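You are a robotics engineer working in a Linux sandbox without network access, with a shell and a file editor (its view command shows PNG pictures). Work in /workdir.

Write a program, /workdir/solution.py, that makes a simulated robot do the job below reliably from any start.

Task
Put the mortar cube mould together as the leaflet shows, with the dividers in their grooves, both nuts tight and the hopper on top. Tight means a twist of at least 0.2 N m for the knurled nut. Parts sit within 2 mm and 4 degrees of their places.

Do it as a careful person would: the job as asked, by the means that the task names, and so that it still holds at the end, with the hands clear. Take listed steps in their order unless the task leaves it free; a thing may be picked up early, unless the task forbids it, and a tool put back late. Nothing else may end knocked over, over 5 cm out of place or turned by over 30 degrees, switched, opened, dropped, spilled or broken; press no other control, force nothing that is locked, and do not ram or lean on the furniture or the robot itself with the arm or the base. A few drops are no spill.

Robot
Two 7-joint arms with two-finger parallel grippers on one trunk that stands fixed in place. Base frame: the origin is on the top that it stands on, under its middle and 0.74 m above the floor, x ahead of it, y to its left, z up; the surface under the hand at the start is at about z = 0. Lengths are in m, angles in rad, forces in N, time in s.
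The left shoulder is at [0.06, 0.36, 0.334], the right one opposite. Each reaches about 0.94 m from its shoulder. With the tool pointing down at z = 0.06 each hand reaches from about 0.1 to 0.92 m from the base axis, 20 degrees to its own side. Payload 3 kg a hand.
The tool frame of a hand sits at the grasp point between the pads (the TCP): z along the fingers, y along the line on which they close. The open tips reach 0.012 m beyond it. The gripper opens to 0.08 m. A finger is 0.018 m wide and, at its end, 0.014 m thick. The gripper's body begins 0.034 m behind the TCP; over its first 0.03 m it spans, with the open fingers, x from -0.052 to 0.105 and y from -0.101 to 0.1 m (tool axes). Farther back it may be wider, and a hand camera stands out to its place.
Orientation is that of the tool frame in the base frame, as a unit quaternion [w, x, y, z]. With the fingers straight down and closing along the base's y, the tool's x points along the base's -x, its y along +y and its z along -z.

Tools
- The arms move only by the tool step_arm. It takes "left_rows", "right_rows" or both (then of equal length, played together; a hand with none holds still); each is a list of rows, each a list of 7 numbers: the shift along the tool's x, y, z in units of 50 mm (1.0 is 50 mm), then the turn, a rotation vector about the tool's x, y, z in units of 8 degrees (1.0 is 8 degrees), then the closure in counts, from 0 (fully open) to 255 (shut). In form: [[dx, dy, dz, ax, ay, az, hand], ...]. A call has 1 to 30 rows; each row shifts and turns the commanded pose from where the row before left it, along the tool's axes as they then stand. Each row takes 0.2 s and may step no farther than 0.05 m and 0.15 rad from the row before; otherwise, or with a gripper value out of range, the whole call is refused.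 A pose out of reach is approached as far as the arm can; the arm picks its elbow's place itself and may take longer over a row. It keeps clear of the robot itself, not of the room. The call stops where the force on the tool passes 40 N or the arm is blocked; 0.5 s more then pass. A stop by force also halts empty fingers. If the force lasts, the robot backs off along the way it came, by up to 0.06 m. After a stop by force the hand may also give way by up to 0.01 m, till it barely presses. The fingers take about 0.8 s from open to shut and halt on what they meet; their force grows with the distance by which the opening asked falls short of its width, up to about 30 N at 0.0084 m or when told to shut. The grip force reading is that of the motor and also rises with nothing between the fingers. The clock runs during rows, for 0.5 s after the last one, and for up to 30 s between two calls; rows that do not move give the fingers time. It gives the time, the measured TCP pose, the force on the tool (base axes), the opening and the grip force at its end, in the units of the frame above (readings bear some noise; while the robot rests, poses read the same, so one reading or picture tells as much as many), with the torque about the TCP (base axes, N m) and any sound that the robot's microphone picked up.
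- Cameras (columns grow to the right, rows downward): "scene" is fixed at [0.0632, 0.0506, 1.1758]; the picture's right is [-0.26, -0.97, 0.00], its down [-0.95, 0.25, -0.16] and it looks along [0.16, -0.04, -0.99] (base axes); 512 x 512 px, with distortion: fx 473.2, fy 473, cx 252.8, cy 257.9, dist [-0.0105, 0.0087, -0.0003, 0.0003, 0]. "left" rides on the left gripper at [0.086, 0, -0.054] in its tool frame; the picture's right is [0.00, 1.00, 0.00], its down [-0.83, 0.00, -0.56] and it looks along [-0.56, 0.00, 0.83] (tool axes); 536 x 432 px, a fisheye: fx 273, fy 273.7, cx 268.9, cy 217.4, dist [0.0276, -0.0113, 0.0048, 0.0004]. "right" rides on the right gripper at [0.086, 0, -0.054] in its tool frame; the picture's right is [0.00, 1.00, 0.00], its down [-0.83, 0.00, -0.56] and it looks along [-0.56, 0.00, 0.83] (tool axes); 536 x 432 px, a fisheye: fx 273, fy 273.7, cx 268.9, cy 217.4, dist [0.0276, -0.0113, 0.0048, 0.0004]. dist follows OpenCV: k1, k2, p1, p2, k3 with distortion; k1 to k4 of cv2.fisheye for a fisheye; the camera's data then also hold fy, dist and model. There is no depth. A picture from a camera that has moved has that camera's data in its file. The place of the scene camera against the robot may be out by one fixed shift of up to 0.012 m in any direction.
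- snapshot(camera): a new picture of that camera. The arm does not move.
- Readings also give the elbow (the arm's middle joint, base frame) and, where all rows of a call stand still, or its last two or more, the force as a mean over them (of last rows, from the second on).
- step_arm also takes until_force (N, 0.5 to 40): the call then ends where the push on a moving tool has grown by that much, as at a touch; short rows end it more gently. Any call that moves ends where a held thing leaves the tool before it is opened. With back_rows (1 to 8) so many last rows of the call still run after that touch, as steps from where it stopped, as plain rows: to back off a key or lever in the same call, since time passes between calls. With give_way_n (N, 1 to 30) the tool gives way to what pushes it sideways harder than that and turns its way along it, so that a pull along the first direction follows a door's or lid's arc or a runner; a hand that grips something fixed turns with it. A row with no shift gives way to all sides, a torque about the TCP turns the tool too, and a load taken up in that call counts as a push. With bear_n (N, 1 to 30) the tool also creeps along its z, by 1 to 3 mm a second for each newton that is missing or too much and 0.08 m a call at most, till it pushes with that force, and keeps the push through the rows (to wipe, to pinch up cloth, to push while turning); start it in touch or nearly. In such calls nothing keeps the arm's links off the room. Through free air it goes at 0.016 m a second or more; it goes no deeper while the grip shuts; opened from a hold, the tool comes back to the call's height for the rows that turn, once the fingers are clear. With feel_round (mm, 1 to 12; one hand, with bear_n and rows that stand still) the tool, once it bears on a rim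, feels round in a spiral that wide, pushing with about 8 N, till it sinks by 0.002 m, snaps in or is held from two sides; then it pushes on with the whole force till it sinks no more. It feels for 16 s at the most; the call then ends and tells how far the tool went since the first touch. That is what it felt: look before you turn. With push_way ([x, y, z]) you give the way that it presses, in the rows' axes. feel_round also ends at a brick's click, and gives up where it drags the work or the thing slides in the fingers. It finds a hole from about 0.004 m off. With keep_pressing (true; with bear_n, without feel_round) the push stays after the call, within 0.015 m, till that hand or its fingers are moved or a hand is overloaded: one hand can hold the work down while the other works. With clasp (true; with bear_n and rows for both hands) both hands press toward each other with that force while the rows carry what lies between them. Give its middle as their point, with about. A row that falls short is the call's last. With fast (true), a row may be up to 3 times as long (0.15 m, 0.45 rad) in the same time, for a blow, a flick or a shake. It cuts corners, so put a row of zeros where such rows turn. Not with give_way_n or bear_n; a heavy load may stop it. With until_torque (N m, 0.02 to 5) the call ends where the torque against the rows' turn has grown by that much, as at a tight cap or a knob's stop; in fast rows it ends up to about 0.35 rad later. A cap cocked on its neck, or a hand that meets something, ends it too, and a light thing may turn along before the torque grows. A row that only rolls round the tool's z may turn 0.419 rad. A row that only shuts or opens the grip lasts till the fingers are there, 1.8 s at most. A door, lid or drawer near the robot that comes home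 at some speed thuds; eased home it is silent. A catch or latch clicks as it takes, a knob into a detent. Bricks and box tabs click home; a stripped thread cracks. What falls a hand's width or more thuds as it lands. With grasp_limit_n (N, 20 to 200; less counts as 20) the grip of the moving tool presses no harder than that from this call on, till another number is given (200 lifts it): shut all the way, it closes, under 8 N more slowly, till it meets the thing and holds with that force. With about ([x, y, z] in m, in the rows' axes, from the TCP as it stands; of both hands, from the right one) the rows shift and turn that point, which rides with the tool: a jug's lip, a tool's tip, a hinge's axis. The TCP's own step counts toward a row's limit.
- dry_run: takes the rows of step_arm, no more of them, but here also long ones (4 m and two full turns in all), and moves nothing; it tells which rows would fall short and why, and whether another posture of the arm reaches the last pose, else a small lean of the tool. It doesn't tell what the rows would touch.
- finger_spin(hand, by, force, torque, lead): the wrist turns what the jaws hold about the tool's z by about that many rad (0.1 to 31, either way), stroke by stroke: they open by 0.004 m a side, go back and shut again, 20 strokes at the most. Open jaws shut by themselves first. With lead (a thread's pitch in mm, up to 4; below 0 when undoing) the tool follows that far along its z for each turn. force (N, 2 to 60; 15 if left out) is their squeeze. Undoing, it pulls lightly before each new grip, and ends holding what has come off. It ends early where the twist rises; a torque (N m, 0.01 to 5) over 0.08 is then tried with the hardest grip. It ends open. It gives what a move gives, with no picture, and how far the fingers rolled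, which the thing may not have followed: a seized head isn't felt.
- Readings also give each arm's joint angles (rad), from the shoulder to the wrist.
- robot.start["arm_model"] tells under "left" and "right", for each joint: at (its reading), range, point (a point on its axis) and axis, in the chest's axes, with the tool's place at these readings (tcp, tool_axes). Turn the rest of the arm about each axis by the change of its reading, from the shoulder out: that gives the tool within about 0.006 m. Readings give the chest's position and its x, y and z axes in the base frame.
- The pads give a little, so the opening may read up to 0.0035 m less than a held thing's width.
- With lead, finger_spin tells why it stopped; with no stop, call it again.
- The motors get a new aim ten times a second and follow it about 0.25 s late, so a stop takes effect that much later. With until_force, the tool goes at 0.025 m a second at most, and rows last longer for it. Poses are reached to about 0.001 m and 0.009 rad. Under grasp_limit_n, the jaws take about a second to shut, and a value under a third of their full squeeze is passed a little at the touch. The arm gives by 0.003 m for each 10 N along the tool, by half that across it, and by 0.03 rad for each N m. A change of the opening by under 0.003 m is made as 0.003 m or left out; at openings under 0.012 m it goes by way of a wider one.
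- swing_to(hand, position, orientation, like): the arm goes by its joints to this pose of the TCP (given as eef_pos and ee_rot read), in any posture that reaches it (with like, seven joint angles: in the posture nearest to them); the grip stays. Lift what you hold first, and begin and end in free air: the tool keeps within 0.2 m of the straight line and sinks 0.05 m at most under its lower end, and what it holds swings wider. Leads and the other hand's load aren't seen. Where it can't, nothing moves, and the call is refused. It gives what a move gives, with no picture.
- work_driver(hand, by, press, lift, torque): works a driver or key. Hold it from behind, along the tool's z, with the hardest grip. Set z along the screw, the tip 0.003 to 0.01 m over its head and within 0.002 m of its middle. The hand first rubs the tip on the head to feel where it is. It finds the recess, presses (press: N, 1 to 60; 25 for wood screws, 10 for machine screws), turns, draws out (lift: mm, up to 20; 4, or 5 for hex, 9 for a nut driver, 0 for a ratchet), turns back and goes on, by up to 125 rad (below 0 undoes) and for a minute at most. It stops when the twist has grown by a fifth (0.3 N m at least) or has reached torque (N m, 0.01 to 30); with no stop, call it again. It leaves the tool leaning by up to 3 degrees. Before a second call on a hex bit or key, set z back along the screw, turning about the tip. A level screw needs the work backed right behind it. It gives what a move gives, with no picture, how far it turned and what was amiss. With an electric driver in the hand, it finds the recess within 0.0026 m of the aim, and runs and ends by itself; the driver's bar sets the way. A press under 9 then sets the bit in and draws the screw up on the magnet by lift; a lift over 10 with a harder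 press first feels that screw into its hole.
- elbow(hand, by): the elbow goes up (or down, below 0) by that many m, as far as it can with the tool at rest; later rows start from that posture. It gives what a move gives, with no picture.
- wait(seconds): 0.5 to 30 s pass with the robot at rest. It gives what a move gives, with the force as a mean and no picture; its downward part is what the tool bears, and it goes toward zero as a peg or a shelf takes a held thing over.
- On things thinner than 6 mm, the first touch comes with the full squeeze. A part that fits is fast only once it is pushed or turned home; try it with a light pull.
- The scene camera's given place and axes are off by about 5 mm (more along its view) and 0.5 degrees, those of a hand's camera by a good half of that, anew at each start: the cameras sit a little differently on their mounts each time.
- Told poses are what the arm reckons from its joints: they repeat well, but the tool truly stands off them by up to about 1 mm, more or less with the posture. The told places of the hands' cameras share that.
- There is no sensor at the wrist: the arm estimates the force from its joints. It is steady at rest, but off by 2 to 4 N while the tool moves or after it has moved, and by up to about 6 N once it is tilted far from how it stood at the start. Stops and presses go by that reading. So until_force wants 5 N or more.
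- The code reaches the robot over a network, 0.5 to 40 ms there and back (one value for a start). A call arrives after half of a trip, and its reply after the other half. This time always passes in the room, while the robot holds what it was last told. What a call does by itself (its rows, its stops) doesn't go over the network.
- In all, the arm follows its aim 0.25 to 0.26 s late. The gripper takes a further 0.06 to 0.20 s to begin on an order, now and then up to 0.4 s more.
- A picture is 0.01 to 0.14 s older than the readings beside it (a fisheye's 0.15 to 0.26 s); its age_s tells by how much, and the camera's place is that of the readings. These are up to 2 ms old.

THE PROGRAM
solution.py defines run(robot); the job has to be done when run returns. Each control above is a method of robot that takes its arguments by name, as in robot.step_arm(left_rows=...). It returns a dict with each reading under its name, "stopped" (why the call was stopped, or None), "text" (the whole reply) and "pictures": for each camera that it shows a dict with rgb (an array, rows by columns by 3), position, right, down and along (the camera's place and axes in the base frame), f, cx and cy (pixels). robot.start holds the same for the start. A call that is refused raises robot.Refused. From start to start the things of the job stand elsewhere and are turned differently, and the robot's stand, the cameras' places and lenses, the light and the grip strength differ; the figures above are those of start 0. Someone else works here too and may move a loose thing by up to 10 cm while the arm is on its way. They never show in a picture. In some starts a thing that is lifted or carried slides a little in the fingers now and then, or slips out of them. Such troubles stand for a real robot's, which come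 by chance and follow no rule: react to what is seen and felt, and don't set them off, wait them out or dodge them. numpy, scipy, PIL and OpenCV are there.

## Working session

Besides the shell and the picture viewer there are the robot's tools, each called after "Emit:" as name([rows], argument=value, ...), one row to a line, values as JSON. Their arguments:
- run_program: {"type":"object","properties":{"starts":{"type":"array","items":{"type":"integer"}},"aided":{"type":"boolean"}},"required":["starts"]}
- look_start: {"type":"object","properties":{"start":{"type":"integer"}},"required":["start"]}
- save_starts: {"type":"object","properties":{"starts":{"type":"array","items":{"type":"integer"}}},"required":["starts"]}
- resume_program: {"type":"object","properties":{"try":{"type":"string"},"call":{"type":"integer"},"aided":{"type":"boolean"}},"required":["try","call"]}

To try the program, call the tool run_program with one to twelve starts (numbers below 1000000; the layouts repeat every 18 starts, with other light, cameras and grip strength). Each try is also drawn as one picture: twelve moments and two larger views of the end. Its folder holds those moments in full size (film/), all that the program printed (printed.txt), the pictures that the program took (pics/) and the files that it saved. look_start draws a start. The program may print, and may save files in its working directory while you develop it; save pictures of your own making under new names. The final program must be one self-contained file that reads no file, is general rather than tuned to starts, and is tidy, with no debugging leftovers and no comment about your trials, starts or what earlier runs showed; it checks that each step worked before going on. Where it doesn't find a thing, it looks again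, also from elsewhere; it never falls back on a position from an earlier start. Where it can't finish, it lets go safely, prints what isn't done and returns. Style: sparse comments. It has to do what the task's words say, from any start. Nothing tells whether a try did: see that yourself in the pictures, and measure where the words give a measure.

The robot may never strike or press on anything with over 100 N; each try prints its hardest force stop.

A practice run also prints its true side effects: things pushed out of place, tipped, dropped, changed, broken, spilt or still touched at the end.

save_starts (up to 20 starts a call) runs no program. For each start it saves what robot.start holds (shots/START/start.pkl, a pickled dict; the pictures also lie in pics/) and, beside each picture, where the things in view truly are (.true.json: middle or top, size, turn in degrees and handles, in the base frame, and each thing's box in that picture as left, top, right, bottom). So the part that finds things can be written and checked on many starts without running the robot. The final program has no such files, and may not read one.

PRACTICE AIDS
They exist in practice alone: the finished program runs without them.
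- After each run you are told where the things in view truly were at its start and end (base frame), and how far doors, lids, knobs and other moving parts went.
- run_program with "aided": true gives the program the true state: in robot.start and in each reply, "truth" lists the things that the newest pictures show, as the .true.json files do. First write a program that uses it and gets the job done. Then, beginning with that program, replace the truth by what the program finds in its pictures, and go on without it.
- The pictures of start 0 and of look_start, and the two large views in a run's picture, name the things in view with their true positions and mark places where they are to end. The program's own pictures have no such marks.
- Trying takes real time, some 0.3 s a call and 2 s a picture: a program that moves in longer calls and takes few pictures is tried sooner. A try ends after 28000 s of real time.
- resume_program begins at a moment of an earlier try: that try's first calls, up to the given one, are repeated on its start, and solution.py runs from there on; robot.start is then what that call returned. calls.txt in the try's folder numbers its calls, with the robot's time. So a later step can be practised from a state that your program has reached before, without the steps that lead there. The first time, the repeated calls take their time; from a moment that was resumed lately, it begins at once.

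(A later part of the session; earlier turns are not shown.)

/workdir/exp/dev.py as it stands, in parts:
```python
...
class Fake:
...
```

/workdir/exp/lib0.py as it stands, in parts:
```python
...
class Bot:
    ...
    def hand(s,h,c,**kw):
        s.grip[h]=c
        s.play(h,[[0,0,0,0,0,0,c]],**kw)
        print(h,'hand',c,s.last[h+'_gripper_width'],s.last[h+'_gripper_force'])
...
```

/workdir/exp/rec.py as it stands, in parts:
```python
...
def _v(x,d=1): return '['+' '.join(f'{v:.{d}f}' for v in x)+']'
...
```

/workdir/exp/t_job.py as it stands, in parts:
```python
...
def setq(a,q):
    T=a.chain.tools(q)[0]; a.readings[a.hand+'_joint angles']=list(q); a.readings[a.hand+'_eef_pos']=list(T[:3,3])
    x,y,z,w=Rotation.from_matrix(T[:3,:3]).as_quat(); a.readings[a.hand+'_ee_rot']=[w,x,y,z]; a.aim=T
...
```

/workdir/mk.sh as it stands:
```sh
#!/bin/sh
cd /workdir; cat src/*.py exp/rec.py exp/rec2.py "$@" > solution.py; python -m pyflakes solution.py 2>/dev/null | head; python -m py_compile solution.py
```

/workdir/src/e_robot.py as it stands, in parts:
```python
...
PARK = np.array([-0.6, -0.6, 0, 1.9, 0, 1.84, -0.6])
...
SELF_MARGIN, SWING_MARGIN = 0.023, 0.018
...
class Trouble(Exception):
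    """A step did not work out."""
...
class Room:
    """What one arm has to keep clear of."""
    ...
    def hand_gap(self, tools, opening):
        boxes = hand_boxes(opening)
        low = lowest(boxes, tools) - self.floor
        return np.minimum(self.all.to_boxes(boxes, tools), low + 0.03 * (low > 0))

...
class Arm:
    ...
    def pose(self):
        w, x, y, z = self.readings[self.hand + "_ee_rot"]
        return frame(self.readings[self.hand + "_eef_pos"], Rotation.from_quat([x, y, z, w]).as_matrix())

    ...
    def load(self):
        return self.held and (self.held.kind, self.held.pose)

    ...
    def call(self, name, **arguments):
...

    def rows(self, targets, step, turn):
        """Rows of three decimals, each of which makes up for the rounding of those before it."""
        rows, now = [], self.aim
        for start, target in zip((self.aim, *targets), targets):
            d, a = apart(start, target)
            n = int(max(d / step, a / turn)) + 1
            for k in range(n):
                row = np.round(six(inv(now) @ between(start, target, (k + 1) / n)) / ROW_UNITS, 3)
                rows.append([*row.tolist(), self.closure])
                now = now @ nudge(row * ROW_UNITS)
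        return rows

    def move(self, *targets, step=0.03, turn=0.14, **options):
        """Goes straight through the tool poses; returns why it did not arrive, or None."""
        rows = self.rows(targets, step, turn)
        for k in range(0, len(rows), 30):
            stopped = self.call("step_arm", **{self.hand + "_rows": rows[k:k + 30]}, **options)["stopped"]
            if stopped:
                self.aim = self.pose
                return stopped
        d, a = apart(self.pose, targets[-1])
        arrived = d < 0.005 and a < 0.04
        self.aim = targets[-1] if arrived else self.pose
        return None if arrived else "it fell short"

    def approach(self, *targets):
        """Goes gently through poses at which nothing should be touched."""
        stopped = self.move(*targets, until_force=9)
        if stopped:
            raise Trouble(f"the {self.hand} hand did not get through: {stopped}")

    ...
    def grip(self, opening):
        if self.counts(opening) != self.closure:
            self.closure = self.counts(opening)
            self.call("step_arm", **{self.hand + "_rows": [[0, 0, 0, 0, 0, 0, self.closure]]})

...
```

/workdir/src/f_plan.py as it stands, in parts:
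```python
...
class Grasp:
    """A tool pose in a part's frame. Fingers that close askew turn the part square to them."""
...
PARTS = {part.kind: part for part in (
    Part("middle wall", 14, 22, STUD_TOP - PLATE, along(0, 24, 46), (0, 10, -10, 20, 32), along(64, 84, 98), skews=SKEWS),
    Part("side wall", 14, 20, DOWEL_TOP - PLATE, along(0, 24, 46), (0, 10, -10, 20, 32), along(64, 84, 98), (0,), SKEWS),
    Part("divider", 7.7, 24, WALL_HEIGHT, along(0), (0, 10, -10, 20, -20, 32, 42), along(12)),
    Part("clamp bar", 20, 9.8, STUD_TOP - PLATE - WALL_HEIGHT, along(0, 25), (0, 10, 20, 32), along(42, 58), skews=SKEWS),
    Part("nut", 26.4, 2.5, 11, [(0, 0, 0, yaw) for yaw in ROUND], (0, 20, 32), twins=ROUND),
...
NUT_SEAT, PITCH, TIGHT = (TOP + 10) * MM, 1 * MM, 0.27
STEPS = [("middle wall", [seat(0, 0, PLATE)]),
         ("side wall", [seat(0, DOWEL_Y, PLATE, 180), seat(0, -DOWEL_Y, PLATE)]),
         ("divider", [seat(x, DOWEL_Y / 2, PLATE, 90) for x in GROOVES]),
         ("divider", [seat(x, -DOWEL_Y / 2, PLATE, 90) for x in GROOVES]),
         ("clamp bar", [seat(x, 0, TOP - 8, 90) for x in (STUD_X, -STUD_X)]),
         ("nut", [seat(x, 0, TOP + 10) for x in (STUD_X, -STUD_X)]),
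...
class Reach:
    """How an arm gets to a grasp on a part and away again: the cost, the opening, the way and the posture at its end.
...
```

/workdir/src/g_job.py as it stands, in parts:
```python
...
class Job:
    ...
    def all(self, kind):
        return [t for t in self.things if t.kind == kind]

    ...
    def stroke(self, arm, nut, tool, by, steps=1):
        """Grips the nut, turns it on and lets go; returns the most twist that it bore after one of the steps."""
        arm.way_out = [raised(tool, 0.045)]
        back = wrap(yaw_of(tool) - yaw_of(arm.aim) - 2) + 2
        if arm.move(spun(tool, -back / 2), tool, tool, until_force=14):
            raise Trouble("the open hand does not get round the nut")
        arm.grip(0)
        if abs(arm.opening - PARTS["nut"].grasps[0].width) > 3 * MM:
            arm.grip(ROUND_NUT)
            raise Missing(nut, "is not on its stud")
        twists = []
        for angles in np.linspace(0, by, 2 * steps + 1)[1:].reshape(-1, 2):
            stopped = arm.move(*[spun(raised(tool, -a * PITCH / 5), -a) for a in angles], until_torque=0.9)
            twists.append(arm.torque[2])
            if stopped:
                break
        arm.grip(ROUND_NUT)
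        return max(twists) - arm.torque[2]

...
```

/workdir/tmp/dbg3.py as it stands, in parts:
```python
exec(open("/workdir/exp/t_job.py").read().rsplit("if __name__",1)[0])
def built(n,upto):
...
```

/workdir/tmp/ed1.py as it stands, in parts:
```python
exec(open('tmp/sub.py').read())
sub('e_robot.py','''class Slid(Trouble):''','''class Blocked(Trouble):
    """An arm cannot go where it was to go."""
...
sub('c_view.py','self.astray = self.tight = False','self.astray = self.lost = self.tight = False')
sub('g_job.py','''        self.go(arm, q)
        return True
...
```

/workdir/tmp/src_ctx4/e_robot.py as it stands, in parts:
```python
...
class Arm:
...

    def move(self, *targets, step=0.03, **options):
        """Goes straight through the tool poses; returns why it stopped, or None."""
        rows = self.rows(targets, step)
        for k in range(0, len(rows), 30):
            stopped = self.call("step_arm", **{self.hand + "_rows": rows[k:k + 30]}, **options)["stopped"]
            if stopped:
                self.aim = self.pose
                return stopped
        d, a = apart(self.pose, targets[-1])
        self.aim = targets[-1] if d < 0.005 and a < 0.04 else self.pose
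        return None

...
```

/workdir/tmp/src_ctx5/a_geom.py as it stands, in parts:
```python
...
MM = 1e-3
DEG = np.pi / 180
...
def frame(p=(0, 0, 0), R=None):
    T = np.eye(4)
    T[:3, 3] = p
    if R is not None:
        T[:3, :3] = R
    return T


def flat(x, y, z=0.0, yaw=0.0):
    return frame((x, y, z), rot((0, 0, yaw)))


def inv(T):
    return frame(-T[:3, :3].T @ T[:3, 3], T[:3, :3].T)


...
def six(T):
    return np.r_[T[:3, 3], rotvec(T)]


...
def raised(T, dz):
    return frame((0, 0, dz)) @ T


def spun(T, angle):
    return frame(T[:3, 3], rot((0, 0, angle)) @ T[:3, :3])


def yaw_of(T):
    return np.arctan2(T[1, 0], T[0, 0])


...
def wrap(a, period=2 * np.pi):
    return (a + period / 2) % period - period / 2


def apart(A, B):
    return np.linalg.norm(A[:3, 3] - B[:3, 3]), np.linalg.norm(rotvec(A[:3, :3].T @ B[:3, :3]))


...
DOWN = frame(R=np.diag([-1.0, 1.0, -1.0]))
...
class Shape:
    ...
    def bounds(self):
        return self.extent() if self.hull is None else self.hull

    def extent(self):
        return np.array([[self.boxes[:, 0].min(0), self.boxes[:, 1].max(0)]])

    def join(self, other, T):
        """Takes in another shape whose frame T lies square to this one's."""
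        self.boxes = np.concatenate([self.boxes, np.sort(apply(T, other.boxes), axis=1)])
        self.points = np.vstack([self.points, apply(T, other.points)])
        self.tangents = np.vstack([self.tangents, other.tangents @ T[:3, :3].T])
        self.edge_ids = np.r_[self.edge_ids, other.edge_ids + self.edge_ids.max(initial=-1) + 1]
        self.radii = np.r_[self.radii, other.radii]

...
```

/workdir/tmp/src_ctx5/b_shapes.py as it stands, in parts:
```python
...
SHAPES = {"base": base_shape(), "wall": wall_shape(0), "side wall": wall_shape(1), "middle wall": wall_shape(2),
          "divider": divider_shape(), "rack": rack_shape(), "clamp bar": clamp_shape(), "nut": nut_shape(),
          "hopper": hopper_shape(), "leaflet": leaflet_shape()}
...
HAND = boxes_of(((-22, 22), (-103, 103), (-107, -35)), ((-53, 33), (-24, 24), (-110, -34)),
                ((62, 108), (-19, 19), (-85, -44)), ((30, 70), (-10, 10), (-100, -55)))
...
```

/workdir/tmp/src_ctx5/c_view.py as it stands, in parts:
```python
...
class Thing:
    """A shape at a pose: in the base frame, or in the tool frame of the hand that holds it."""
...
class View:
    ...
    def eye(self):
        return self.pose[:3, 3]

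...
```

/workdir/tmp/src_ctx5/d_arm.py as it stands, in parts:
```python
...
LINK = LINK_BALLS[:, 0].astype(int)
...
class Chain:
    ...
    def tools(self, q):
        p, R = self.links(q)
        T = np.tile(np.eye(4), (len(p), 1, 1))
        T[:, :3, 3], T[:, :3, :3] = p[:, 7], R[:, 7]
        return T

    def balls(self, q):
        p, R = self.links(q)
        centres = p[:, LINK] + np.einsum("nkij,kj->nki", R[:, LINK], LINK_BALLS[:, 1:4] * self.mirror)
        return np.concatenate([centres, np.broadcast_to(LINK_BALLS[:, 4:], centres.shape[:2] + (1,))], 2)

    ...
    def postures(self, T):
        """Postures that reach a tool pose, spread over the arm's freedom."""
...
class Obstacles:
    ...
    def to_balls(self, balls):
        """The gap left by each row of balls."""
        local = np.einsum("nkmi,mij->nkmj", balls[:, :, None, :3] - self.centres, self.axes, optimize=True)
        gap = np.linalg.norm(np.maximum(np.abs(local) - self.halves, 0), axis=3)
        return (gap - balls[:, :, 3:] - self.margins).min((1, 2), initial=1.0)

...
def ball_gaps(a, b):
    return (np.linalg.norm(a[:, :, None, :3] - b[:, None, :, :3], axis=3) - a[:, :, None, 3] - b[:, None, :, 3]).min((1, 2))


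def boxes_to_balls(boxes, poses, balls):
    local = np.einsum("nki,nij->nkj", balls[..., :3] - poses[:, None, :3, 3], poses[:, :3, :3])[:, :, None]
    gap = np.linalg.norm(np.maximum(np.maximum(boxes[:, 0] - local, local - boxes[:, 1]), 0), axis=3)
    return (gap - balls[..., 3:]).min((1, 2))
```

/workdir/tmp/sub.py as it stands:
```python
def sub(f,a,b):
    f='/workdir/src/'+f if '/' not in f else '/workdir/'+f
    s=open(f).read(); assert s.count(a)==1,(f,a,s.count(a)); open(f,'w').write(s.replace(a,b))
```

```bash
cd /workdir; for d in runs/016_start* runs/017* runs/018*; do echo $d $(date -r $d/s000.pkl +%H:%M) survey $(date -r $d/survey.pkl +%H:%M 2>/dev/null) nut $(f=$(grep "^## c.*plan nut" $d/log.txt | head -1 | cut -d' ' -f2); date -r $d/$f.pkl +%H:%M 2>/dev/null) end $(date -r $d/log.txt +%H:%M) $(tail -1 $d/calls.txt); done
```

```text
runs/016_start36 16:28 survey 16:30 nut 16:44 end 17:20 772 1178.1 s swing_to
runs/016_start37 16:28 survey 16:30 nut 16:43 end 17:14 702 1018.1 s snapshot
runs/016_start38 16:28 survey 16:31 nut end 16:32 79 144.6 s swing_to
runs/016_start40 16:28 survey 16:31 nut end 16:41 260 339.7 s snapshot
runs/016_start42 16:28 survey 16:30 nut end 16:35 142 217.6 s step_arm
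runs/016_start43 16:28 survey 16:30 nut end 16:34 189 241.2 s snapshot
runs/016_start45 16:28 survey 16:30 nut 16:46 end 17:31 1143 1710.5 s snapshot
runs/016_start46 16:28 survey 16:30 nut end 16:32 93 132.5 s snapshot
runs/016_start47 16:28 survey 16:30 nut 16:44 end 17:12 716 1048.4 s snapshot
runs/016_start48 16:28 survey 16:30 nut 16:44 end 17:39 1314 1706.1 s step_arm
runs/016_start49 16:28 survey 16:30 nut 16:44 end 17:41 1321 1659.1 s step_arm
runs/016_start53 16:28 survey 16:31 nut 16:44 end 16:56 653 858.6 s snapshot
runs/017_start49 21:10 survey nut 21:09 end 21:45 852 1277.4 s swing_to
runs/018_start49 22:09 survey nut 22:08 end 22:38 743 1097.0 s swing_to
```

```bash
cd /workdir; d=runs/018_start49; grep -B1 "^snap" $d/log.txt | grep -v "^--" | paste - - | awk '{for(i=1;i<=NF;i++) if($i=="snap") print $2,$(i+1)}' | while read t s; do echo -n "$t:$(date -r $d/$s.pkl +%M:%S) "; done; echo; grep -h finger_spin runs/01[12]*/log.txt | cut -c1-300
```

```text
598s:09:14 602s:09:20 604s:09:23 607s:09:28 612s:09:39 614s:09:44 616s:09:47 623s:10:22 627s:10:27 630s:10:32 687s:14:51 749s:19:08 803s:21:54 829s:23:06 851s:23:42 855s:23:45 857s:23:47 860s:23:50 867s:23:58 869s:24:02 871s:24:05 878s:24:30 881s:24:35 884s:24:40 942s:28:49 1003s:33:24 1049s:36:39 1068s:37:29 1072s:37:33 1075s:37:38 1077s:37:42 1082s:37:54 1084s:38:01 1086s:38:07 1093s:38:26 
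c29 614s finger_spin l n=0 by=1.5 lead=1 torque=0.3 p=[460.2 -53.4 90.2] F=[1.5 1.0 1.4] Tz=-0.23 w=0.0413 | fingers rolled: 1.501 / strokes: 2
c32 624s finger_spin l n=0 by=3.14 lead=1 torque=0.3 p=[459.9 -51.7 90.1] F=[-0.4 -0.5 -0.1] Tz=-0.32 w=0.0408 | fingers rolled: 3.142 / strokes: 2
c35 654s finger_spin l n=0 by=6.28 lead=1 torque=0.3 p=[459.8 -52.2 89.5] F=[1.4 -0.9 -0.5] Tz=-0.38 w=0.0408 | fingers rolled: 6.283 / strokes: 3
c28 757s finger_spin l n=0 by=31 lead=1 torque=0.3 p=[460.1 -51.8 83.8] F=[0.6 0.6 0.5] Tz=-0.36 w=0.0412 | fingers rolled: 20.071 / strokes: 7
```

```bash
cd /workdir
cat > exp/e8.py <<'E'

def run(robot):
    job=Job(robot); a=job.arms[1]
    T=flat(*a.pose[:3,3])@DOWN; a.move(T); T=spun(T,0.3); a.move(T)
    def rep(tag): print(tag,_v((a.pose[:3,3]-a.aim[:3,3])*1e3),end=' ')
    def go(tool,by,grip=False,**k):
        back=wrap(yaw_of(tool)-yaw_of(a.aim)-2)+2
        r=a.move(spun(tool,-back/2),tool,tool,**k); rep(r or '')
        if grip: a.grip(0.03)
        a.move(*[spun(raised(tool,-x*PITCH/5),-x) for x in (by/2,by)],until_torque=.9)
        if grip: a.grip(0.042)
    print(a.q)
    for name,dz,look,k in (('same',0,0,dict(until_force=14)),('look',0,1,dict(until_force=14)),('down',-.0025,0,dict(until_force=14)),('down plain',-.0025,0,{})):
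        print('\n',name)
        for i in range(4):
            T=raised(T,dz)
            if look: a.call('wait',seconds=.5)
            go(T,2.0,**k)
    print('\nroll')
    for extra in ([0,0,0,0,0],[0,0,.002,0,0],[.002,0,0,0,0],[0,0,0,.002,0],[0,0,.02,0,0]):
        try:
            r=robot.step_arm(right_rows=[extra+[2.9,128]]*3+[[-x for x in extra]+[-2.9,128]]*3); print(extra,r['t'],r['right_eef_pos'])
        except robot.Refused as e: print(extra,e)
E
./mk.sh exp/e8.py
```

```text
(no output)
```

Emit:
run_program(starts=[0])

```text
start 0: the program ran to its end; ended at 133 s after 43 calls; force stops 0; side effects: none; picture: runs/019_start0/film.png
truly, at the start (base frame, m): mould base middle [0.359, 0.008, 0.038], turned -97.0 degrees; mould middle wall middle [0.254, 0.052, 0.02], turned -98.0 degrees; mould side wall middle [0.205, 0.033, 0.02], turned -106.0 degrees; mould side wall middle [0.127, -0.229, 0.02], turned -12.0 degrees; mould divider middle [0.486, 0.323, 0.026], turned -97.0 degrees; mould divider middle [0.481, 0.285, 0.026], turned -97.0 degrees; mould divider middle [0.476, 0.247, 0.026], turned -97.0 degrees; mould divider middle [0.471, 0.21, 0.026], turned -97.0 degrees; clamp bar middle [0.471, -0.074, 0.009], turned 165.0 degrees; mould divider middle [0.303, -0.192, 0.026], turned -97.0 degrees; mould divider middle [0.299, -0.23, 0.026], turned -97.0 degrees; mould divider middle [0.294, -0.268, 0.026], turned -97.0 degrees; mould divider middle [0.289, -0.305, 0.026], turned -97.0 degrees; clamp bar middle [0.252, 0.358, 0.009], turned 22.0 degrees; filling hopper middle [0.457, -0.311, 0.02], turned -118.0 degrees; knurled nut middle [0.568, 0.338, 0.009], turned -61.0 degrees
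truly, at the end (base frame, m): mould base middle [0.359, 0.008, 0.038], turned -97.0 degrees; mould middle wall middle [0.254, 0.052, 0.02], turned -98.0 degrees; mould side wall middle [0.205, 0.033, 0.02], turned -106.0 degrees; mould side wall middle [0.127, -0.229, 0.02], turned -12.0 degrees; mould divider middle [0.486, 0.323, 0.026], turned -97.0 degrees; mould divider middle [0.481, 0.285, 0.026], turned -97.0 degrees; mould divider middle [0.476, 0.247, 0.026], turned -97.0 degrees; mould divider middle [0.471, 0.21, 0.026], turned -97.0 degrees; clamp bar middle [0.471, -0.074, 0.009], turned 165.0 degrees; mould divider middle [0.303, -0.192, 0.026], turned -97.0 degrees; mould divider middle [0.299, -0.23, 0.026], turned -97.0 degrees; mould divider middle [0.294, -0.268, 0.026], turned -97.0 degrees; mould divider middle [0.289, -0.305, 0.026], turned -97.0 degrees; clamp bar middle [0.252, 0.358, 0.009], turned 22.0 degrees; filling hopper middle [0.457, -0.311, 0.02], turned -118.0 degrees; knurled nut middle [0.568, 0.338, 0.009], turned -61.0 degrees
[ 0.32 -0.16  0.06  2.45  0.01  0.85  0.07]

 same
 [-0.1 0.0 0.0]  [0.1 0.1 -0.5]  [-0.1 0.3 -0.1]  [-0.3 0.1 0.5] 
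 look
 [-0.4 0.0 -0.5]  [-0.4 -0.1 -0.5]  [0.1 0.2 -0.1]  [0.0 -0.1 0.2] 
 down
 [0.0 0.6 -0.7]  [0.5 0.2 -0.3]  [0.5 0.5 -0.1]  [0.7 0.1 -0.4] 
 down plain
 [0.2 0.3 -0.8]  [0.1 0.0 -1.2]  [-0.1 0.1 -1.3]  [0.1 0.0 -0.9] 
roll
[0, 0, 0, 0, 0] 130.2 [0.489, -0.1867, 0.241]
[0, 0, 0.002, 0, 0] 130.9 [0.4887, -0.1878, 0.2409]
[0.002, 0, 0, 0, 0] 131.6 [0.4882, -0.1888, 0.2409]
[0, 0, 0, 0.002, 0] 132.4 [0.489, -0.1902, 0.2417]
[0, 0, 0.02, 0, 0] 133.1 [0.4887, -0.1912, 0.2416]
```

```bash
cd /workdir; export OMP_NUM_THREADS=1; python - <<'E'
exec(open('tmp/sub.py').read())
sub('e_robot.py','''    def rows(self, targets, step, turn):''','''    def rows(self, targets, step):''')
sub('e_robot.py','''            n = int(max(d / step, a / turn)) + 1
            for k in range(n):
                row''','''            only_roll = np.abs(six(inv(start) @ target)[:5] * (1, 1, 0.1, 1, 1)).max() < 1e-4
            n = int(max(d / step, a / (0.39 if only_roll else 0.14))) + 1
            for k in range(n):
                row''')
sub('e_robot.py','''step=0.03, turn=0.14, **options):''','''step=0.03, **options):''')
sub('e_robot.py','''self.rows(targets, step, turn)''','''self.rows(targets, step)''')
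sub('e_robot.py','''        stopped = self.move(*targets, until_force=9)
        if stopped:
''','''        stopped = self.move(*targets, until_force=10)
        if not stopped and apart(self.pose, self.aim)[0] > 1.5 * MM:
            self.aim = frame(self.pose[:3, 3], self.aim[:3, :3])
            stopped = self.move(targets[-1], until_force=10)
        if stopped:
''')
sub('g_job.py','''        if arm.move(spun(tool, -back / 2), tool, tool, until_force=14):
            raise Trouble("the open hand does not get round the nut")
''','''        arm.approach(spun(tool, -back), spun(tool, -back / 2), tool, tool)
''')
sub('g_job.py','''        twists = []
''','''        tool, twists = frame((*arm.pose[:2, 3], tool[2, 3]), tool[:3, :3]), []
''')
E
cat exp/t_plan.py | head -30; ls tmp/new*.pkl; (timeout 560 python exp/t_job.py 0 1 2 3 4 5 7 8 > tmp/o1.txt 2>&1 &) ; timeout 560 python exp/t_job.py 9 10 11 12 13 14 15 16 17 > tmp/o2.txt 2>&1; sleep 5; cat tmp/o1.txt tmp/o2.txt
```

```text
exec(open('/workdir/exp/dev.py').read())
def scene(n):
    tr,ts=pickle.load(open(f'/workdir/tmp/scene{n}.pkl','rb')); T=truth_of(n); out=[]
    for k,p in ts:
        t=Thing(k,p)
        if 'wall' in k:
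            u=min(T,key=lambda u:np.hypot(*(u.xy-t.xy))); t=Thing(u.kind,p)
        out.append(t)
    return out
if __name__=='__main__':
  for n in map(int,sys.argv[1:]):
    arms=fake_arms(n); things=scene(n); base=[t for t in things if t.kind=='base'][0]; t0=time.time(); line=f'{n}:'
    for a in arms.values():
        a.readings[a.hand+'_joint angles']=list(PARK); a.readings[a.hand+'_eef_pos']=list(a.chain.tools(PARK)[0][:3,3])
    for kind,seats in STEPS:
        P=PARTS[kind]; line+=f' | {kind[:3]}'
        for s in seats:
            best=(np.inf,)
            for t in [t for t in things if t.kind==kind and t.seat is None]:
                rooms={h:Room(a,[u for u in things if u is not t]) for h,a in arms.items()}
                for gc,g in P.grasps:
                    for h in HANDS:
                        if gc>=best[0]-.2: continue
                        r=Reach(rooms[h],kind,t.pose,g,HOVER)
                        if gc+r.cost>=best[0]: continue
                        for tw in (P.twins if kind!='nut' else [flat(0,0,0,a) for a in np.arange(4)*np.pi/2]):
                            r2=Reach(rooms[h],kind,base.pose@s@tw,g,P.mouth+.04)
                            if gc+r.cost+r2.cost<best[0]: best=(gc+r.cost+r2.cost,t,h,g,tw,r,r2)
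            if len(best)==1:
                t=[t for t in things if t.kind==kind and t.seat is None][0]; line+=f' NONE{t.xy}'; t.pose=base.pose@s; t.seat=s; continue
tmp/new0.pkl
tmp/new1.pkl
tmp/new12.pkl
tmp/new14.pkl
tmp/new15.pkl
tmp/new16.pkl
tmp/new3.pkl
tmp/new4.pkl
tmp/new5.pkl
tmp/new8.pkl
0: | mid R1.4o-24 | sid R0.0 L3.3p32o64> R0.9p10 | div L1.0 L0.4 L1.0 L1.0 | div R1.0 L0.0 L1.1 L0.3 | cla L1.7 R2.5p10o25 | nut L0.0 L0.2 | hop L0.3 | 25s max plan 4s swings 53 43rad
1: | mid L2.2p-10o-46 | sid L0.8o24 L4.6p-10o46f | div R1.0 L1.0 L1.1 R1.1 | div L1.2 L0.3p10 NONE[0.31 0.22] R0.0 | cla L0.9 R2.3o25 | nut L0.2 L1.1p20 | hop R0.1 | 19s max plan 3s swings 47 50rad
2: | mid R1.9p10o24 NOWAY1 NOWAY2 | sid L0.5p-10 R0.7p-10o24 | div L0.9 L1.0 L1.0 L0.0 | div R1.1 R1.5p-10 R2.1p-20 R1.3p-20 | cla L0.9 R0.9 | nut L0.0 R0.9 | hop L0.1 | 39s max plan 4s swings 47 47rad
3: | mid R0.0 | sid R1.6p10 R1.8p20o24 | div R1.0 R1.0 L1.0 L0.1 | div R1.0 R0.1 NONE[ 0.31 -0.19] L0.0 | cla L0.9 R3.4p-20o-42s25> R0.9 | nut L0.0 L0.7 | hop R0.1 | 22s max plan 6s swings 49 40rad
4: | mid R2.6p20w | sid L0.9p10 L3.3p-10o24f | div R1.0 R1.0 R1.5 L3.0p-10F | div L3.0p20 L4.6p-20 L6.6p10fF NONE[0.2  0.46] | cla L1.2 NONE[0.32 0.51] | nut L0.3 NONE[0.43 0.6 ] | hop R0.1 | 65s max plan 10s swings 43 56rad
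5: | mid L0.0 | sid R0.3 L0.8o-24 | div L1.0 L1.0 L1.0 L0.0 | div R1.2 R1.2 R1.7p-10 R1.7p-20 | cla R0.9 L0.9 | nut L0.0 R1.0p20 | hop L0.1 | 39s max plan 6s swings 50 43rad
7: | mid L0.0 | sid R1.0p-10 L1.7p-10o-24 | div L0.7 R1.0 R1.1 R1.2 | div R0.0 R1.8p-10 R1.2p-10o12> R0.2 L0.0 | cla L0.9 R0.9 | nut R2.1p20 NONE[0.14 0.24] | hop R0.1 | 24s max plan 3s swings 49 41rad
9: | mid L0.7p10o24 | sid R0.3 L0.5 | div R1.0 R1.0 R1.1 L0.1 | div L1.3 L1.4p10 L1.6p-10 L1.7p10 | cla L0.9 L2.0p10o-25 | nut R0.0 R0.3 | hop L0.2 | 32s max plan 5s swings 49 42rad
10: | mid L0.2 | sid R0.1 L0.0 | div R1.0 L1.0 L0.0 L1.0 | div L0.0 R1.0 R0.0 R0.0 | cla L1.4p10 NONE[-0.    0.22] | nut L0.0 R0.9p20 | hop L0.1 | 19s max plan 4s swings 44 38rad
11: | mid L0.4 | sid R0.0 R0.3 | div R1.0 L0.1 R1.1 R0.0 | div L1.2 L1.4p10 L1.4p-10 L1.1p10 | cla L0.9 L0.9 | nut L0.0 L3.9fw | hop R0.1 | 29s max plan 5s swings 49 39rad
12: | mid R0.0 | sid L0.1 L2.8p-10f | div R1.0 L1.0 R1.0 L0.1 | div L1.3 L1.4p10 L1.7p-10 L1.6 | cla L0.9 R2.1p20o58> R0.9 | nut L0.0 L0.4 | hop L0.1 | 27s max plan 5s swings 48 51rad
13: | mid L0.2 | sid R0.3p-10 R2.0p20o24 | div R0.9 L1.0 L1.0 L1.1 | div L0.0 R1.2p10 R1.3p-10 L0.5p10 | cla R1.1 R1.4p-20o-42> L1.1p10 | nut L0.2 R0.0 | hop R0.1 | 29s max plan 4s swings 51 45rad
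14: | mid R0.0 | sid L0.0 R2.2o24w | div R1.0 R0.0 R1.0 R0.0 | div L1.0 L1.1 L1.1 L0.1 | cla L1.7 L3.8p10f | nut L0.0 L0.6 | hop L0.1 | 20s max plan 4s swings 46 34rad
15: | mid R0.2 | sid R0.2 L6.0p45o-84> L0.8p10 | div R1.0 R1.0 R1.1 L0.1 | div L1.5p10 L1.7p-10 L1.7p-10 L1.0p-10 | cla L0.9 L0.9 | nut L0.2 R0.8p-20> R0.6 | hop L0.1 | 50s max plan 26s swings 46 43rad
16: | mid R0.2 | sid L0.1 L0.0 | div L1.0 L1.0 L1.0 L0.0 | div R1.0 R1.0 L1.1 L0.2 | cla L0.9 R0.9 | nut L0.0 R1.0 | hop L0.2 | 20s max plan 4s swings 49 39rad
17: | mid L1.3w | sid R0.7p10 R1.2o24 | div R0.9 R1.0 R1.0 R1.1 | div L0.0 R1.1 R1.2 R0.3 | cla R0.9 L1.6 | nut L0.1 L0.6 | hop R0.1 | 21s max plan 3s swings 47 36rad
```

```bash
cd /workdir; export OMP_NUM_THREADS=1; tail -3 tmp/o1.txt | cut -c1-300; for s in 36 37 38 40 42 43 45 46 47 48 49 53; do cp runs/016_start$s/survey.pkl tmp/lay$((s%18)).pkl; done; for n in 3 5 8 14 15 16; do cp tmp/new$n.pkl tmp/lay$n.pkl; done; python - <<'E'
import pickle
for n in range(18):
    d=pickle.load(open(f'/workdir/tmp/lay{n}.pkl','rb')); print(n,len(d),len(d[1]),len(d[1][0]),sorted(set(t[0] for t in d[1] if 'wall' in t[0])),end=' ; ')
E
cat tmp/top.py
```

```text
4: | mid R2.6p20w | sid L0.9p10 L3.3p-10o24f | div R1.0 R1.0 R1.5 L3.0p-10F | div L3.0p20 L4.6p-20 L6.6p10fF NONE[0.2  0.46] | cla L1.2 NONE[0.32 0.51] | nut L0.3 NONE[0.43 0.6 ] | hop R0.1 | 65s max plan 10s swings 43 56rad
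5: | mid L0.0 | sid R0.3 L0.8o-24 | div L1.0 L1.0 L1.0 L0.0 | div R1.2 R1.2 R1.7p-10 R1.7p-20 | cla R0.9 L0.9 | nut L0.0 R1.0p20 | hop L0.1 | 39s max plan 6s swings 50 43rad
7: | mid L0.0 | sid R1.0p-10 L1.7p-10o-24 | div L0.7 R1.0 R1.1 R1.2 | div R0.0 R1.8p-10 R1.2p-10o12> R0.2 L0.0 | cla L0.9 R0.9 | nut R2.1p20 NONE[0.14 0.24] | hop R0.1 | 24s max plan 3s swings 49 41rad
0 2 20 6 ['middle wall', 'side wall'] ; 1 2 20 6 ['middle wall', 'side wall'] ; 2 2 20 6 ['middle wall', 'side wall'] ; 3 2 20 2 ['middle wall', 'side wall'] ; 4 2 20 6 ['middle wall', 'side wall'] ; 5 2 20 2 ['middle wall', 'side wall'] ; 6 2 20 6 ['middle wall', 'side wall'] ; 7 2 20 6 ['middle wall', 'side wall'] ; 8 2 20 2 ['middle wall', 'side wall'] ; 9 2 20 6 ['middle wall', 'side wall'] ; 10 2 20 6 ['middle wall', 'side wall'] ; 11 2 20 6 ['middle wall', 'side wall'] ; 12 2 20 6 ['middle wall', 'side wall'] ; 13 2 20 6 ['middle wall', 'side wall'] ; 14 2 20 2 ['middle wall', 'side wall'] ; 15 2 20 2 ['middle wall', 'side wall'] ; 16 2 20 2 ['middle wall', 'side wall'] ; 17 2 20 6 ['middle wall', 'side wall'] ; exec(open('/workdir/exp/t_plan.py').read().split("if __name__")[0])
S=260
def top(things,title=''):
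    im=np.full((int(.95*S),int(1.5*S),3),255,np.uint8)
    def draw(boxes,T,c,fill=False):
        for b in boxes:
            P=apply(T,[(b[0,0],b[0,1],0),(b[1,0],b[0,1],0),(b[1,0],b[1,1],0),(b[0,0],b[1,1],0)])
            uv=np.rint(np.c_[.75-P[:,1],.8-P[:,0]]*S*8).astype(np.int32)
            (cv2.fillPoly(im,[uv],c,cv2.LINE_AA,3) if fill else cv2.polylines(im,[uv],True,c,1,cv2.LINE_AA,3))
    for t in things: draw(t.shape.extent(),t.pose,{'middle wall':(0,0,0),'side wall':(200,0,200),'base':(0,150,0),'leaflet':(200,200,0),'clamp bar':(0,0,255),'hopper':(255,0,0)}.get(t.kind,(0,160,200)),'wall' in t.kind)
    draw(MAST[:3],np.eye(4),(128,)*3)
    for y in(.36,-.36): draw(PEDESTAL,flat(.06,y),(128,)*3)
    cv2.putText(im,title,(4,14),0,.5,(0,0,0)); im[:,-1]=im[-1]=0
    return im
if __name__=='__main__':
    sheet([top(scene(int(n)),n) for n in sys.argv[1:]],4)
```

```bash
cd /workdir; export OMP_NUM_THREADS=1; cat > exp/t_plan.py <<'E'
exec(open('/workdir/exp/dev.py').read())
def scene(n): return [Thing(t[0],t[1]) for t in pickle.load(open(f'/workdir/tmp/lay{n}.pkl','rb'))[1]]
if __name__=='__main__': pass
E
sed -i 's/^S=260/S=330/; s/sys.argv\[1:\]\],4)/sys.argv[1:]],3)/' tmp/top.py; python tmp/top.py 2 4 6 7 8 10; (timeout 280 python exp/t_job.py 1 3 6 > tmp/o1.txt 2>&1 &) ; timeout 280 python exp/t_job.py 8 > tmp/o2.txt 2>&1; cat tmp/o1.txt tmp/o2.txt
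```

```text
1: | mid L2.3p-10o46 | sid L0.9o24 L5.8p20o-46f | div L1.0 R1.0 R0.0 R1.0 | div R0.1 L1.1 L1.2 L0.3p10 | cla L0.9 R2.3o25 | nut R0.2 R0.6 | hop R0.1 | 37s max plan 8s swings 44 37rad
8: | mid L1.9p20 | sid R4.9p-10o46f R4.3p-32o46s-25> L1.1p10 | div L1.0 L1.0 L1.1 L0.0 | div R1.5p-10 R2.1p-20 R2.9p-20 L4.0p32 | cla L0.9 R2.0 | nut L0.0 L0.2 | hop L0.1 | 65s max plan 23s swings 52 49rad
8: | mid L1.8p20 | sid R4.7p-10o-46f R4.3p-32o-46s-25> L0.9p-10 | div L1.0 L1.0 L1.0 L0.0 | div R1.4 R2.2p-20 R2.9p-20 L3.9p32 | cla L0.9 R2.0 | nut L0.2 L0.0 | hop L0.1 | 60s max plan 31s swings 53 50rad
```

View /workdir/tmp/m.png

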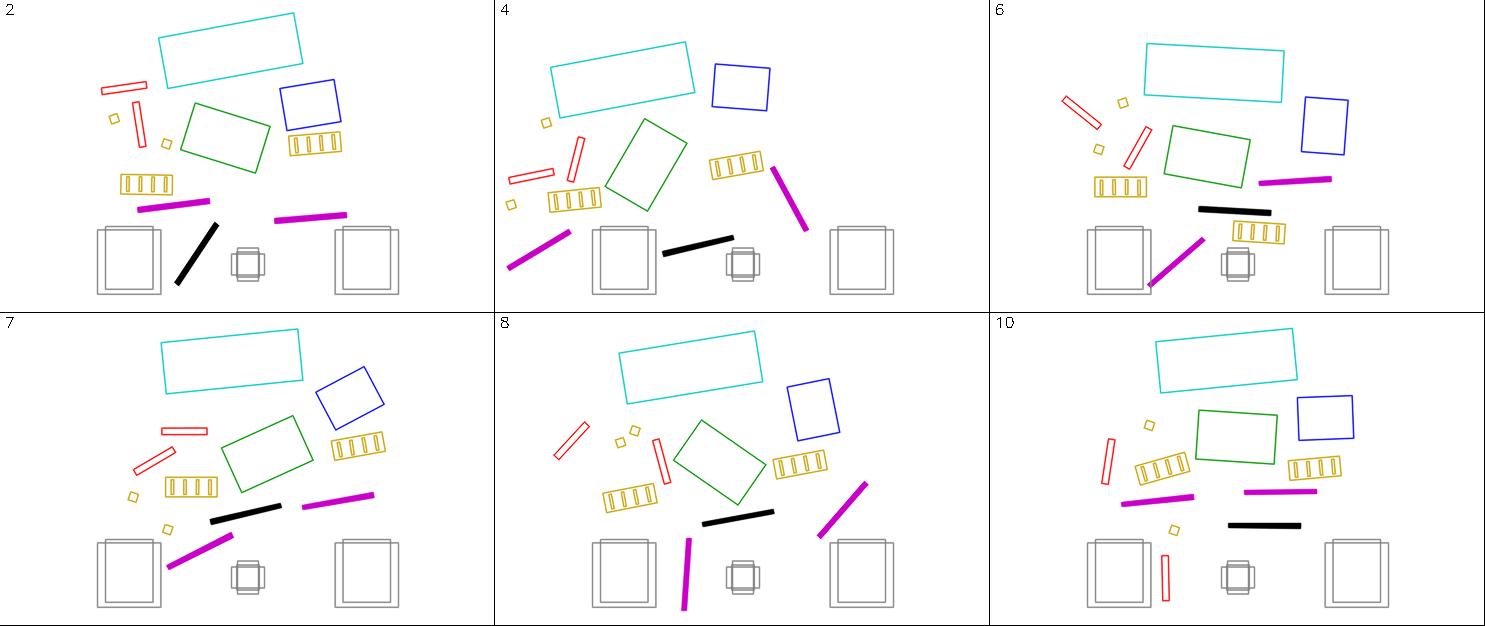

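```bash
cd /workdir; export OMP_NUM_THREADS=1; cat tmp/o1.txt | tr -d '\0' | cut -c1-330; cat > tmp/hard.py <<'E'
exec(open('/workdir/exp/t_job.py').read().split("if __name__=='__main__':\n    for n")[0])
CASES={'10':('clamp bar',(0,.22)),'7':('nut',(.14,.24)),'4':('divider',(.2,.46)),'6':('side wall',(.007,.188)),'2':('middle wall',(.03,.155)),'6d':('divider',(.1,-.01))}
def case(c):
    n=int(c.rstrip('d')); kind,xy=CASES[c]; job=Job(Fake(n)); job.things=scene(n); job.floor=0
    for a in job.arms: setq(a,PARK)
    t=min(job.all(kind),key=lambda t:np.hypot(*(t.xy-xy))); order=[k for k,_ in STEPS]
    job.things=[u for u in job.things if u is t or u.kind not in order or order.index(u.kind)>order.index(kind)]
    return job,t
if __name__=='__main__':
  for c in sys.argv[1:]:
    job,t=case(c); kind=t.kind; g0=PARTS[kind].grasps[0]; w=g0.width/MM; tips=g0.pose[2,3]/MM-12
    half=SHAPES[kind].extent()[0,1,0]/MM
    for park in (PARK,np.r_[-1.6,PARK[1:]],np.r_[-2.5,PARK[1:]],np.r_[.6,PARK[1:]]):
      out=[]
      for a in job.arms:
        room=Room(a,[u for u in job.things if u is not t],0,park)
        for x,yaw,p,sk in itertools.product((0,) if kind=='nut' else (0,half-10,10-half,half-25,25-half) if half>30 else (0,12,-12),range(0,360,20) if kind=='nut' else (0,180),(-55,-45,-32,-20,0,20,32,45,55,65),(0,) if kind in('nut','divider') else (0,25,-25,45,-45)):
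            r=Reach(room,kind,t.pose,Grasp(0,w,np.eye(4),x,0,tips,yaw,p,sk))
            if np.isfinite(r.cost): out.append((round(r.cost,1),f'{a.hand[0]} x{x:.0f} y{yaw} p{p} s{sk}'+'w'*(len(r.way)>1)))
      print(c,park[0],len(out),*['%.1f %s;'%o for o in sorted(out)[:7]],flush=True)
E
(timeout 500 python tmp/hard.py 10 7 4 6d > tmp/o1.txt 2>&1 &) ; timeout 500 python tmp/hard.py 6 2 > tmp/o2.txt 2>&1; cat tmp/o1.txt tmp/o2.txt
```

```text
1: | mid L2.3p-10o46 | sid L0.9o24 L5.8p20o-46f | div L1.0 R1.0 R0.0 R1.0 | div R0.1 L1.1 L1.2 L0.3p10 | cla L0.9 R2.3o25 | nut R0.2 R0.6 | hop R0.1 | 37s max plan 8s swings 44 37rad
3: | mid R0.0 | sid R1.4p10 R1.8o46 | div R1.0 R1.0 R1.0 R0.1 | div L1.0 L0.0 L1.0 L0.2 | cla L0.9 R3.4p-20o-42s25> R0.9 | nut L0.0 L0.2 | hop R0.1 | 29s max plan 6s swings 46 36rad
8: | mid L1.9p20 | sid R4.9p-10o46f R4.3p-32o46s-25> L1.1p10 | div L1.0 L1.0 L1.1 L0.0 | div R1.5p-10 R2.1p-20 R2.9p-20 L4.0p32 | cla L0.9 R2.0 | nut L0.0 L0.2 | hop L0.1 | 65s max plan 23s swings 52 49rad
10 -0.6 0
10 -1.6 0
10 -2.5 0
10 0.6 0
7 -0.6 0
7 -1.6 0
7 -2.5 0
7 0.6 0
4 -0.6 14 0.0 l x0 y0 p65 s0; 0.0 l x12 y0 p55 s0; 0.0 l x12 y0 p65 s0; 0.1 l x0 y0 p55 s0; 0.2 l x-12 y0 p65 s0; 0.2 l x12 y0 p45 s0; 0.3 l x-12 y0 p55 s0;
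4 -1.6 14 0.0 l x0 y0 p65 s0; 0.0 l x12 y0 p55 s0; 0.0 l x12 y0 p65 s0; 0.1 l x0 y0 p55 s0; 0.2 l x-12 y0 p65 s0; 0.2 l x12 y0 p45 s0;6: | mid R2.0o46 | sid L0.1 R2.3o24 NOWAY1 NOWAY2 | div L1.6p-10 L1.6p-10 R1.8p-10 R2.2p-20 | div R3.0p-20 L4.1p32 L2.3p-32o12> L0.0 L2.7p45o12> L0.2 | cla L0.9 R1.1 | nut L0.0 L1.1p20 | hop L0.1 | 54s max plan 8s swings 62 57rad
0.0 l x12 y0 p65 s0; 0.1 l x0 y0 p55 s0; 0.2 l x-12 y0 p65 s0; 0.2 l x12 y0 p45 s0; 0.3 l x-12 y0 p55 s0;
6d -0.6 12 0.2 l x0 y0 p55 s0; 0.2 l x12 y0 p55 s0; 0.2 l x12 y180 p-32 s0; 0.2 r x0 y0 p55 s0; 0.2 r x12 y0 p55 s0; 0.3 r x12 y180 p-32 s0; 0.6 l x12 y0 p45 s0;
6d -1.6 12 0.2 l x0 y0 p55 s0; 0.2 l x12 y0 p55 s0; 0.2 l x12 y180 p-32 s0; 0.2 r x0 y0 p55 s0; 0.2 r x12 y0 p55 s0; 0.3 r x12 y180 p-32 s0; 0.6 l x12 y0 p45 s0;
6d -2.5 12 0.2 l x0 y0 p55 s0; 0.2 l x12 y0 p55 s0; 0.2 l x12 y180 p-32 s0; 0.2 r x0 y0 p55 s0; 0.2 r x12 y0 p55 s0; 0.3 r x12 y180 p-32 s0; 0.6 l x12 y0 p45 s0;
6d 0.6 12 0.2 l x0 y0 p55 s0; 0.2 l x12 y0 p55 s0; 0.2 l x12 y180 p-32 s0; 0.2 r x0 y0 p55 s0; 0.2 r x12 y0 p55 s0; 0.3 r x12 y180 p-32 s0; 0.6 l x12 y0 p45 s0;
6 -0.6 11 0.6 r x99 y0 p55 s45; 0.7 l x99 y0 p55 s45; 1.1 r x84 y180 p20 s0; 1.8 r x84 y0 p-20 s0; 1.8 r x99 y0 p-20 s0; 1.8 r x99 y180 p20 s0; 2.4 l x-99 y0 p45 s-45;
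6 -1.6 11 0.6 r x99 y0 p55 s45; 0.7 l x99 y0 p55 s45; 0.8 r x84 y180 p20 s0; 1.4 r x84 y0 p-20 s0; 1.7 r x99 y180 p20 s0; 1.8 r x99 y0 p-20 s0; 2.4 l x-99 y0 p45 s-45;
6 -2.5 7 0.6 r x99 y0 p55 s45; 0.7 l x99 y0 p55 s45; 2.4 l x-99 y0 p45 s-45; 3.0 l x84 y180 p0 s0; 3.3 r x-99 y0 p45 s-45; 3.5 l x84 y0 p0 s0; 4.8 l x99 y0 p-20 s0w;
6 0.6 9 0.6 r x99 y0 p55 s45; 0.7 l x99 y0 p55 s45; 2.2 r x99 y0 p-20 s0; 2.2 r x99 y180 p20 s0; 2.4 l x-99 y0 p45 s-45; 3.0 l x84 y180 p0 s0; 3.3 r x-99 y0 p45 s-45;
2 -0.6 58 0.1 r x84 y0 p20 s45; 0.1 r x84 y0 p32 s45; 0.1 r x99 y0 p20 s45; 0.1 r x99 y0 p32 s45; 0.1 r x99 y180 p-20 s25; 0.1 r x99 y180 p-20 s45; 0.2 r x84 y0 p32 s25;
2 -1.6 58 0.1 r x84 y0 p20 s45; 0.1 r x84 y0 p32 s45; 0.1 r x99 y0 p20 s45; 0.1 r x99 y0 p32 s45; 0.1 r x99 y180 p-20 s25; 0.1 r x99 y180 p-20 s45; 0.2 r x84 y0 p32 s25;
2 -2.5 58 0.1 r x84 y0 p20 s45; 0.1 r x84 y0 p32 s45; 0.1 r x99 y0 p20 s45; 0.1 r x99 y0 p32 s45; 0.1 r x99 y180 p-20 s25; 0.1 r x99 y180 p-20 s45; 0.2 r x84 y0 p32 s25;
2 0.6 58 0.1 r x84 y0 p20 s45; 0.1 r x84 y0 p32 s45; 0.1 r x99 y0 p20 s45; 0.1 r x99 y0 p32 s45; 0.1 r x99 y180 p-20 s25; 0.1 r x99 y180 p-20 s45; 0.2 r x84 y0 p32 s25;
```

```bash
cd /workdir; export OMP_NUM_THREADS=1; pkill -f hard.py; cat > tmp/hard2.py <<'E'
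import sys; __name__='x'
exec(open('/workdir/tmp/hard.py').read())
def parts(room,q,load):
    chain=room.arm.chain; balls,tools=chain.balls(q),chain.tools(q)
    links=balls[:,(LINK>=3)&(LINK<=6)]; oth=np.repeat(room.other,len(balls),0)
    return dict(tall=room.all.to_balls(links),high=(links[...,2]-links[...,3]).min(1)-.02,ll=ball_gaps(balls[:,(LINK>=2)&(LINK<=6)],room.other)-SELF_MARGIN,own=ball_gaps(links[:,-6:],balls[:,LINK<=2])-SELF_MARGIN,
      hown=boxes_to_balls(HAND,tools,balls[:,LINK<=3])-SELF_MARGIN,hoth=boxes_to_balls(HAND,tools,oth)-SELF_MARGIN,load=boxes_to_balls(SHAPES[load[0]].bounds(),tools@load[1],np.concatenate([balls[:,LINK<=3],oth],1)))
for c in sys.argv[1:]:
    job,t=case(c); kind=t.kind; g0=PARTS[kind].grasps[0]; w=g0.width/MM; tips=g0.pose[2,3]/MM-12; print(c,t.xy,yaw_of(t.pose)/DEG)
    if kind=='nut': t.pose=flat(*t.xy)
    half=SHAPES[kind].extent()[0,1,0]/MM; out=[]
    for a in job.arms:
        room=Room(a,[u for u in job.things if u is not t],0,PARK)
        for x,yaw,p,sk in itertools.product((0,) if kind=='nut' else (half-6,6-half),range(0,360,20) if kind=='nut' else (0,180),(-45,-32,-20,0,20,32,45,55,65),(0,) if kind in('nut','divider') else (0,25,-25,45,-45)):
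            g=Grasp(0,w,np.eye(4),x,0,tips,yaw,p,sk); tool=t.pose@g.pose; hg=room.hand_gap(tool[None],g.jaws[1])[0]
            q=a.chain.postures(tool)
            if hg<-.01 or not len(q): continue
            P=parts(room,q,(kind,inv(g.held))); m=np.min(list(P.values()),0); i=np.argmax(m)
            out.append((min(hg,m[i]),f'{a.hand[0]} x{x:.0f} y{yaw} p{p} s{sk} hand {hg*1e3:.0f} '+' '.join(f'{k} {v[i]*1e3:.0f}' for k,v in P.items() if v[i]<.01)))
    for o in sorted(out)[::-1][:12]: print('  %.0f %s'%(o[0]*1e3,o[1]))
E
python tmp/hard2.py 7 10
```

```text
7 [0.14 0.24] 72.0
  -1 r x0 y120 p-20 s0 hand 13 hoth -1
  -1 l x0 y120 p-20 s0 hand 13 own 4 hown -1
  -1 r x0 y260 p45 s0 hand 6 hoth -1
  -1 l x0 y260 p45 s0 hand 6 tall 1 hown -1
  -2 r x0 y120 p-32 s0 hand -2 
  -2 r x0 y100 p-32 s0 hand -2 ll 8 hoth 5
  -2 l x0 y120 p-32 s0 hand -2 
  -2 l x0 y100 p-32 s0 hand -2 hown 5
  -4 r x0 y140 p-20 s0 hand 2 hoth -4
  -4 l x0 y140 p-20 s0 hand 2 hown -4
  -4 r x0 y300 p45 s0 hand 7 hoth -4
  -4 l x0 y300 p45 s0 hand 7 own 0 hown -4
10 [-0.    0.22] 1.2231108522428056
  -0 r x-62 y180 p32 s25 hand 5 hoth 0 load -0
  -0 r x-62 y0 p-32 s25 hand 5 hoth 0 load -0
  -0 l x-62 y180 p32 s25 hand 5 hown 0 load -0
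  -0 l x-62 y180 p55 s25 hand 6 load -0
  -0 r x-62 y180 p55 s25 hand 6 load -0
  -0 l x-62 y180 p45 s25 hand 6 hown 9 load -0
  -0 r x-62 y180 p45 s25 hand 6 hoth 9 load -0
  -0 l x-62 y0 p-32 s25 hand 5 hown 0 load -0
  -8 r x-62 y0 p-20 s25 hand 5 hoth -8 load -0
  -8 r x-62 y180 p20 s25 hand 5 hoth -8 load -0
  -8 l x-62 y0 p-20 s25 hand 5 hown -8 load -0
  -8 l x-62 y180 p20 s25 hand 5 hown -8 load -0
```

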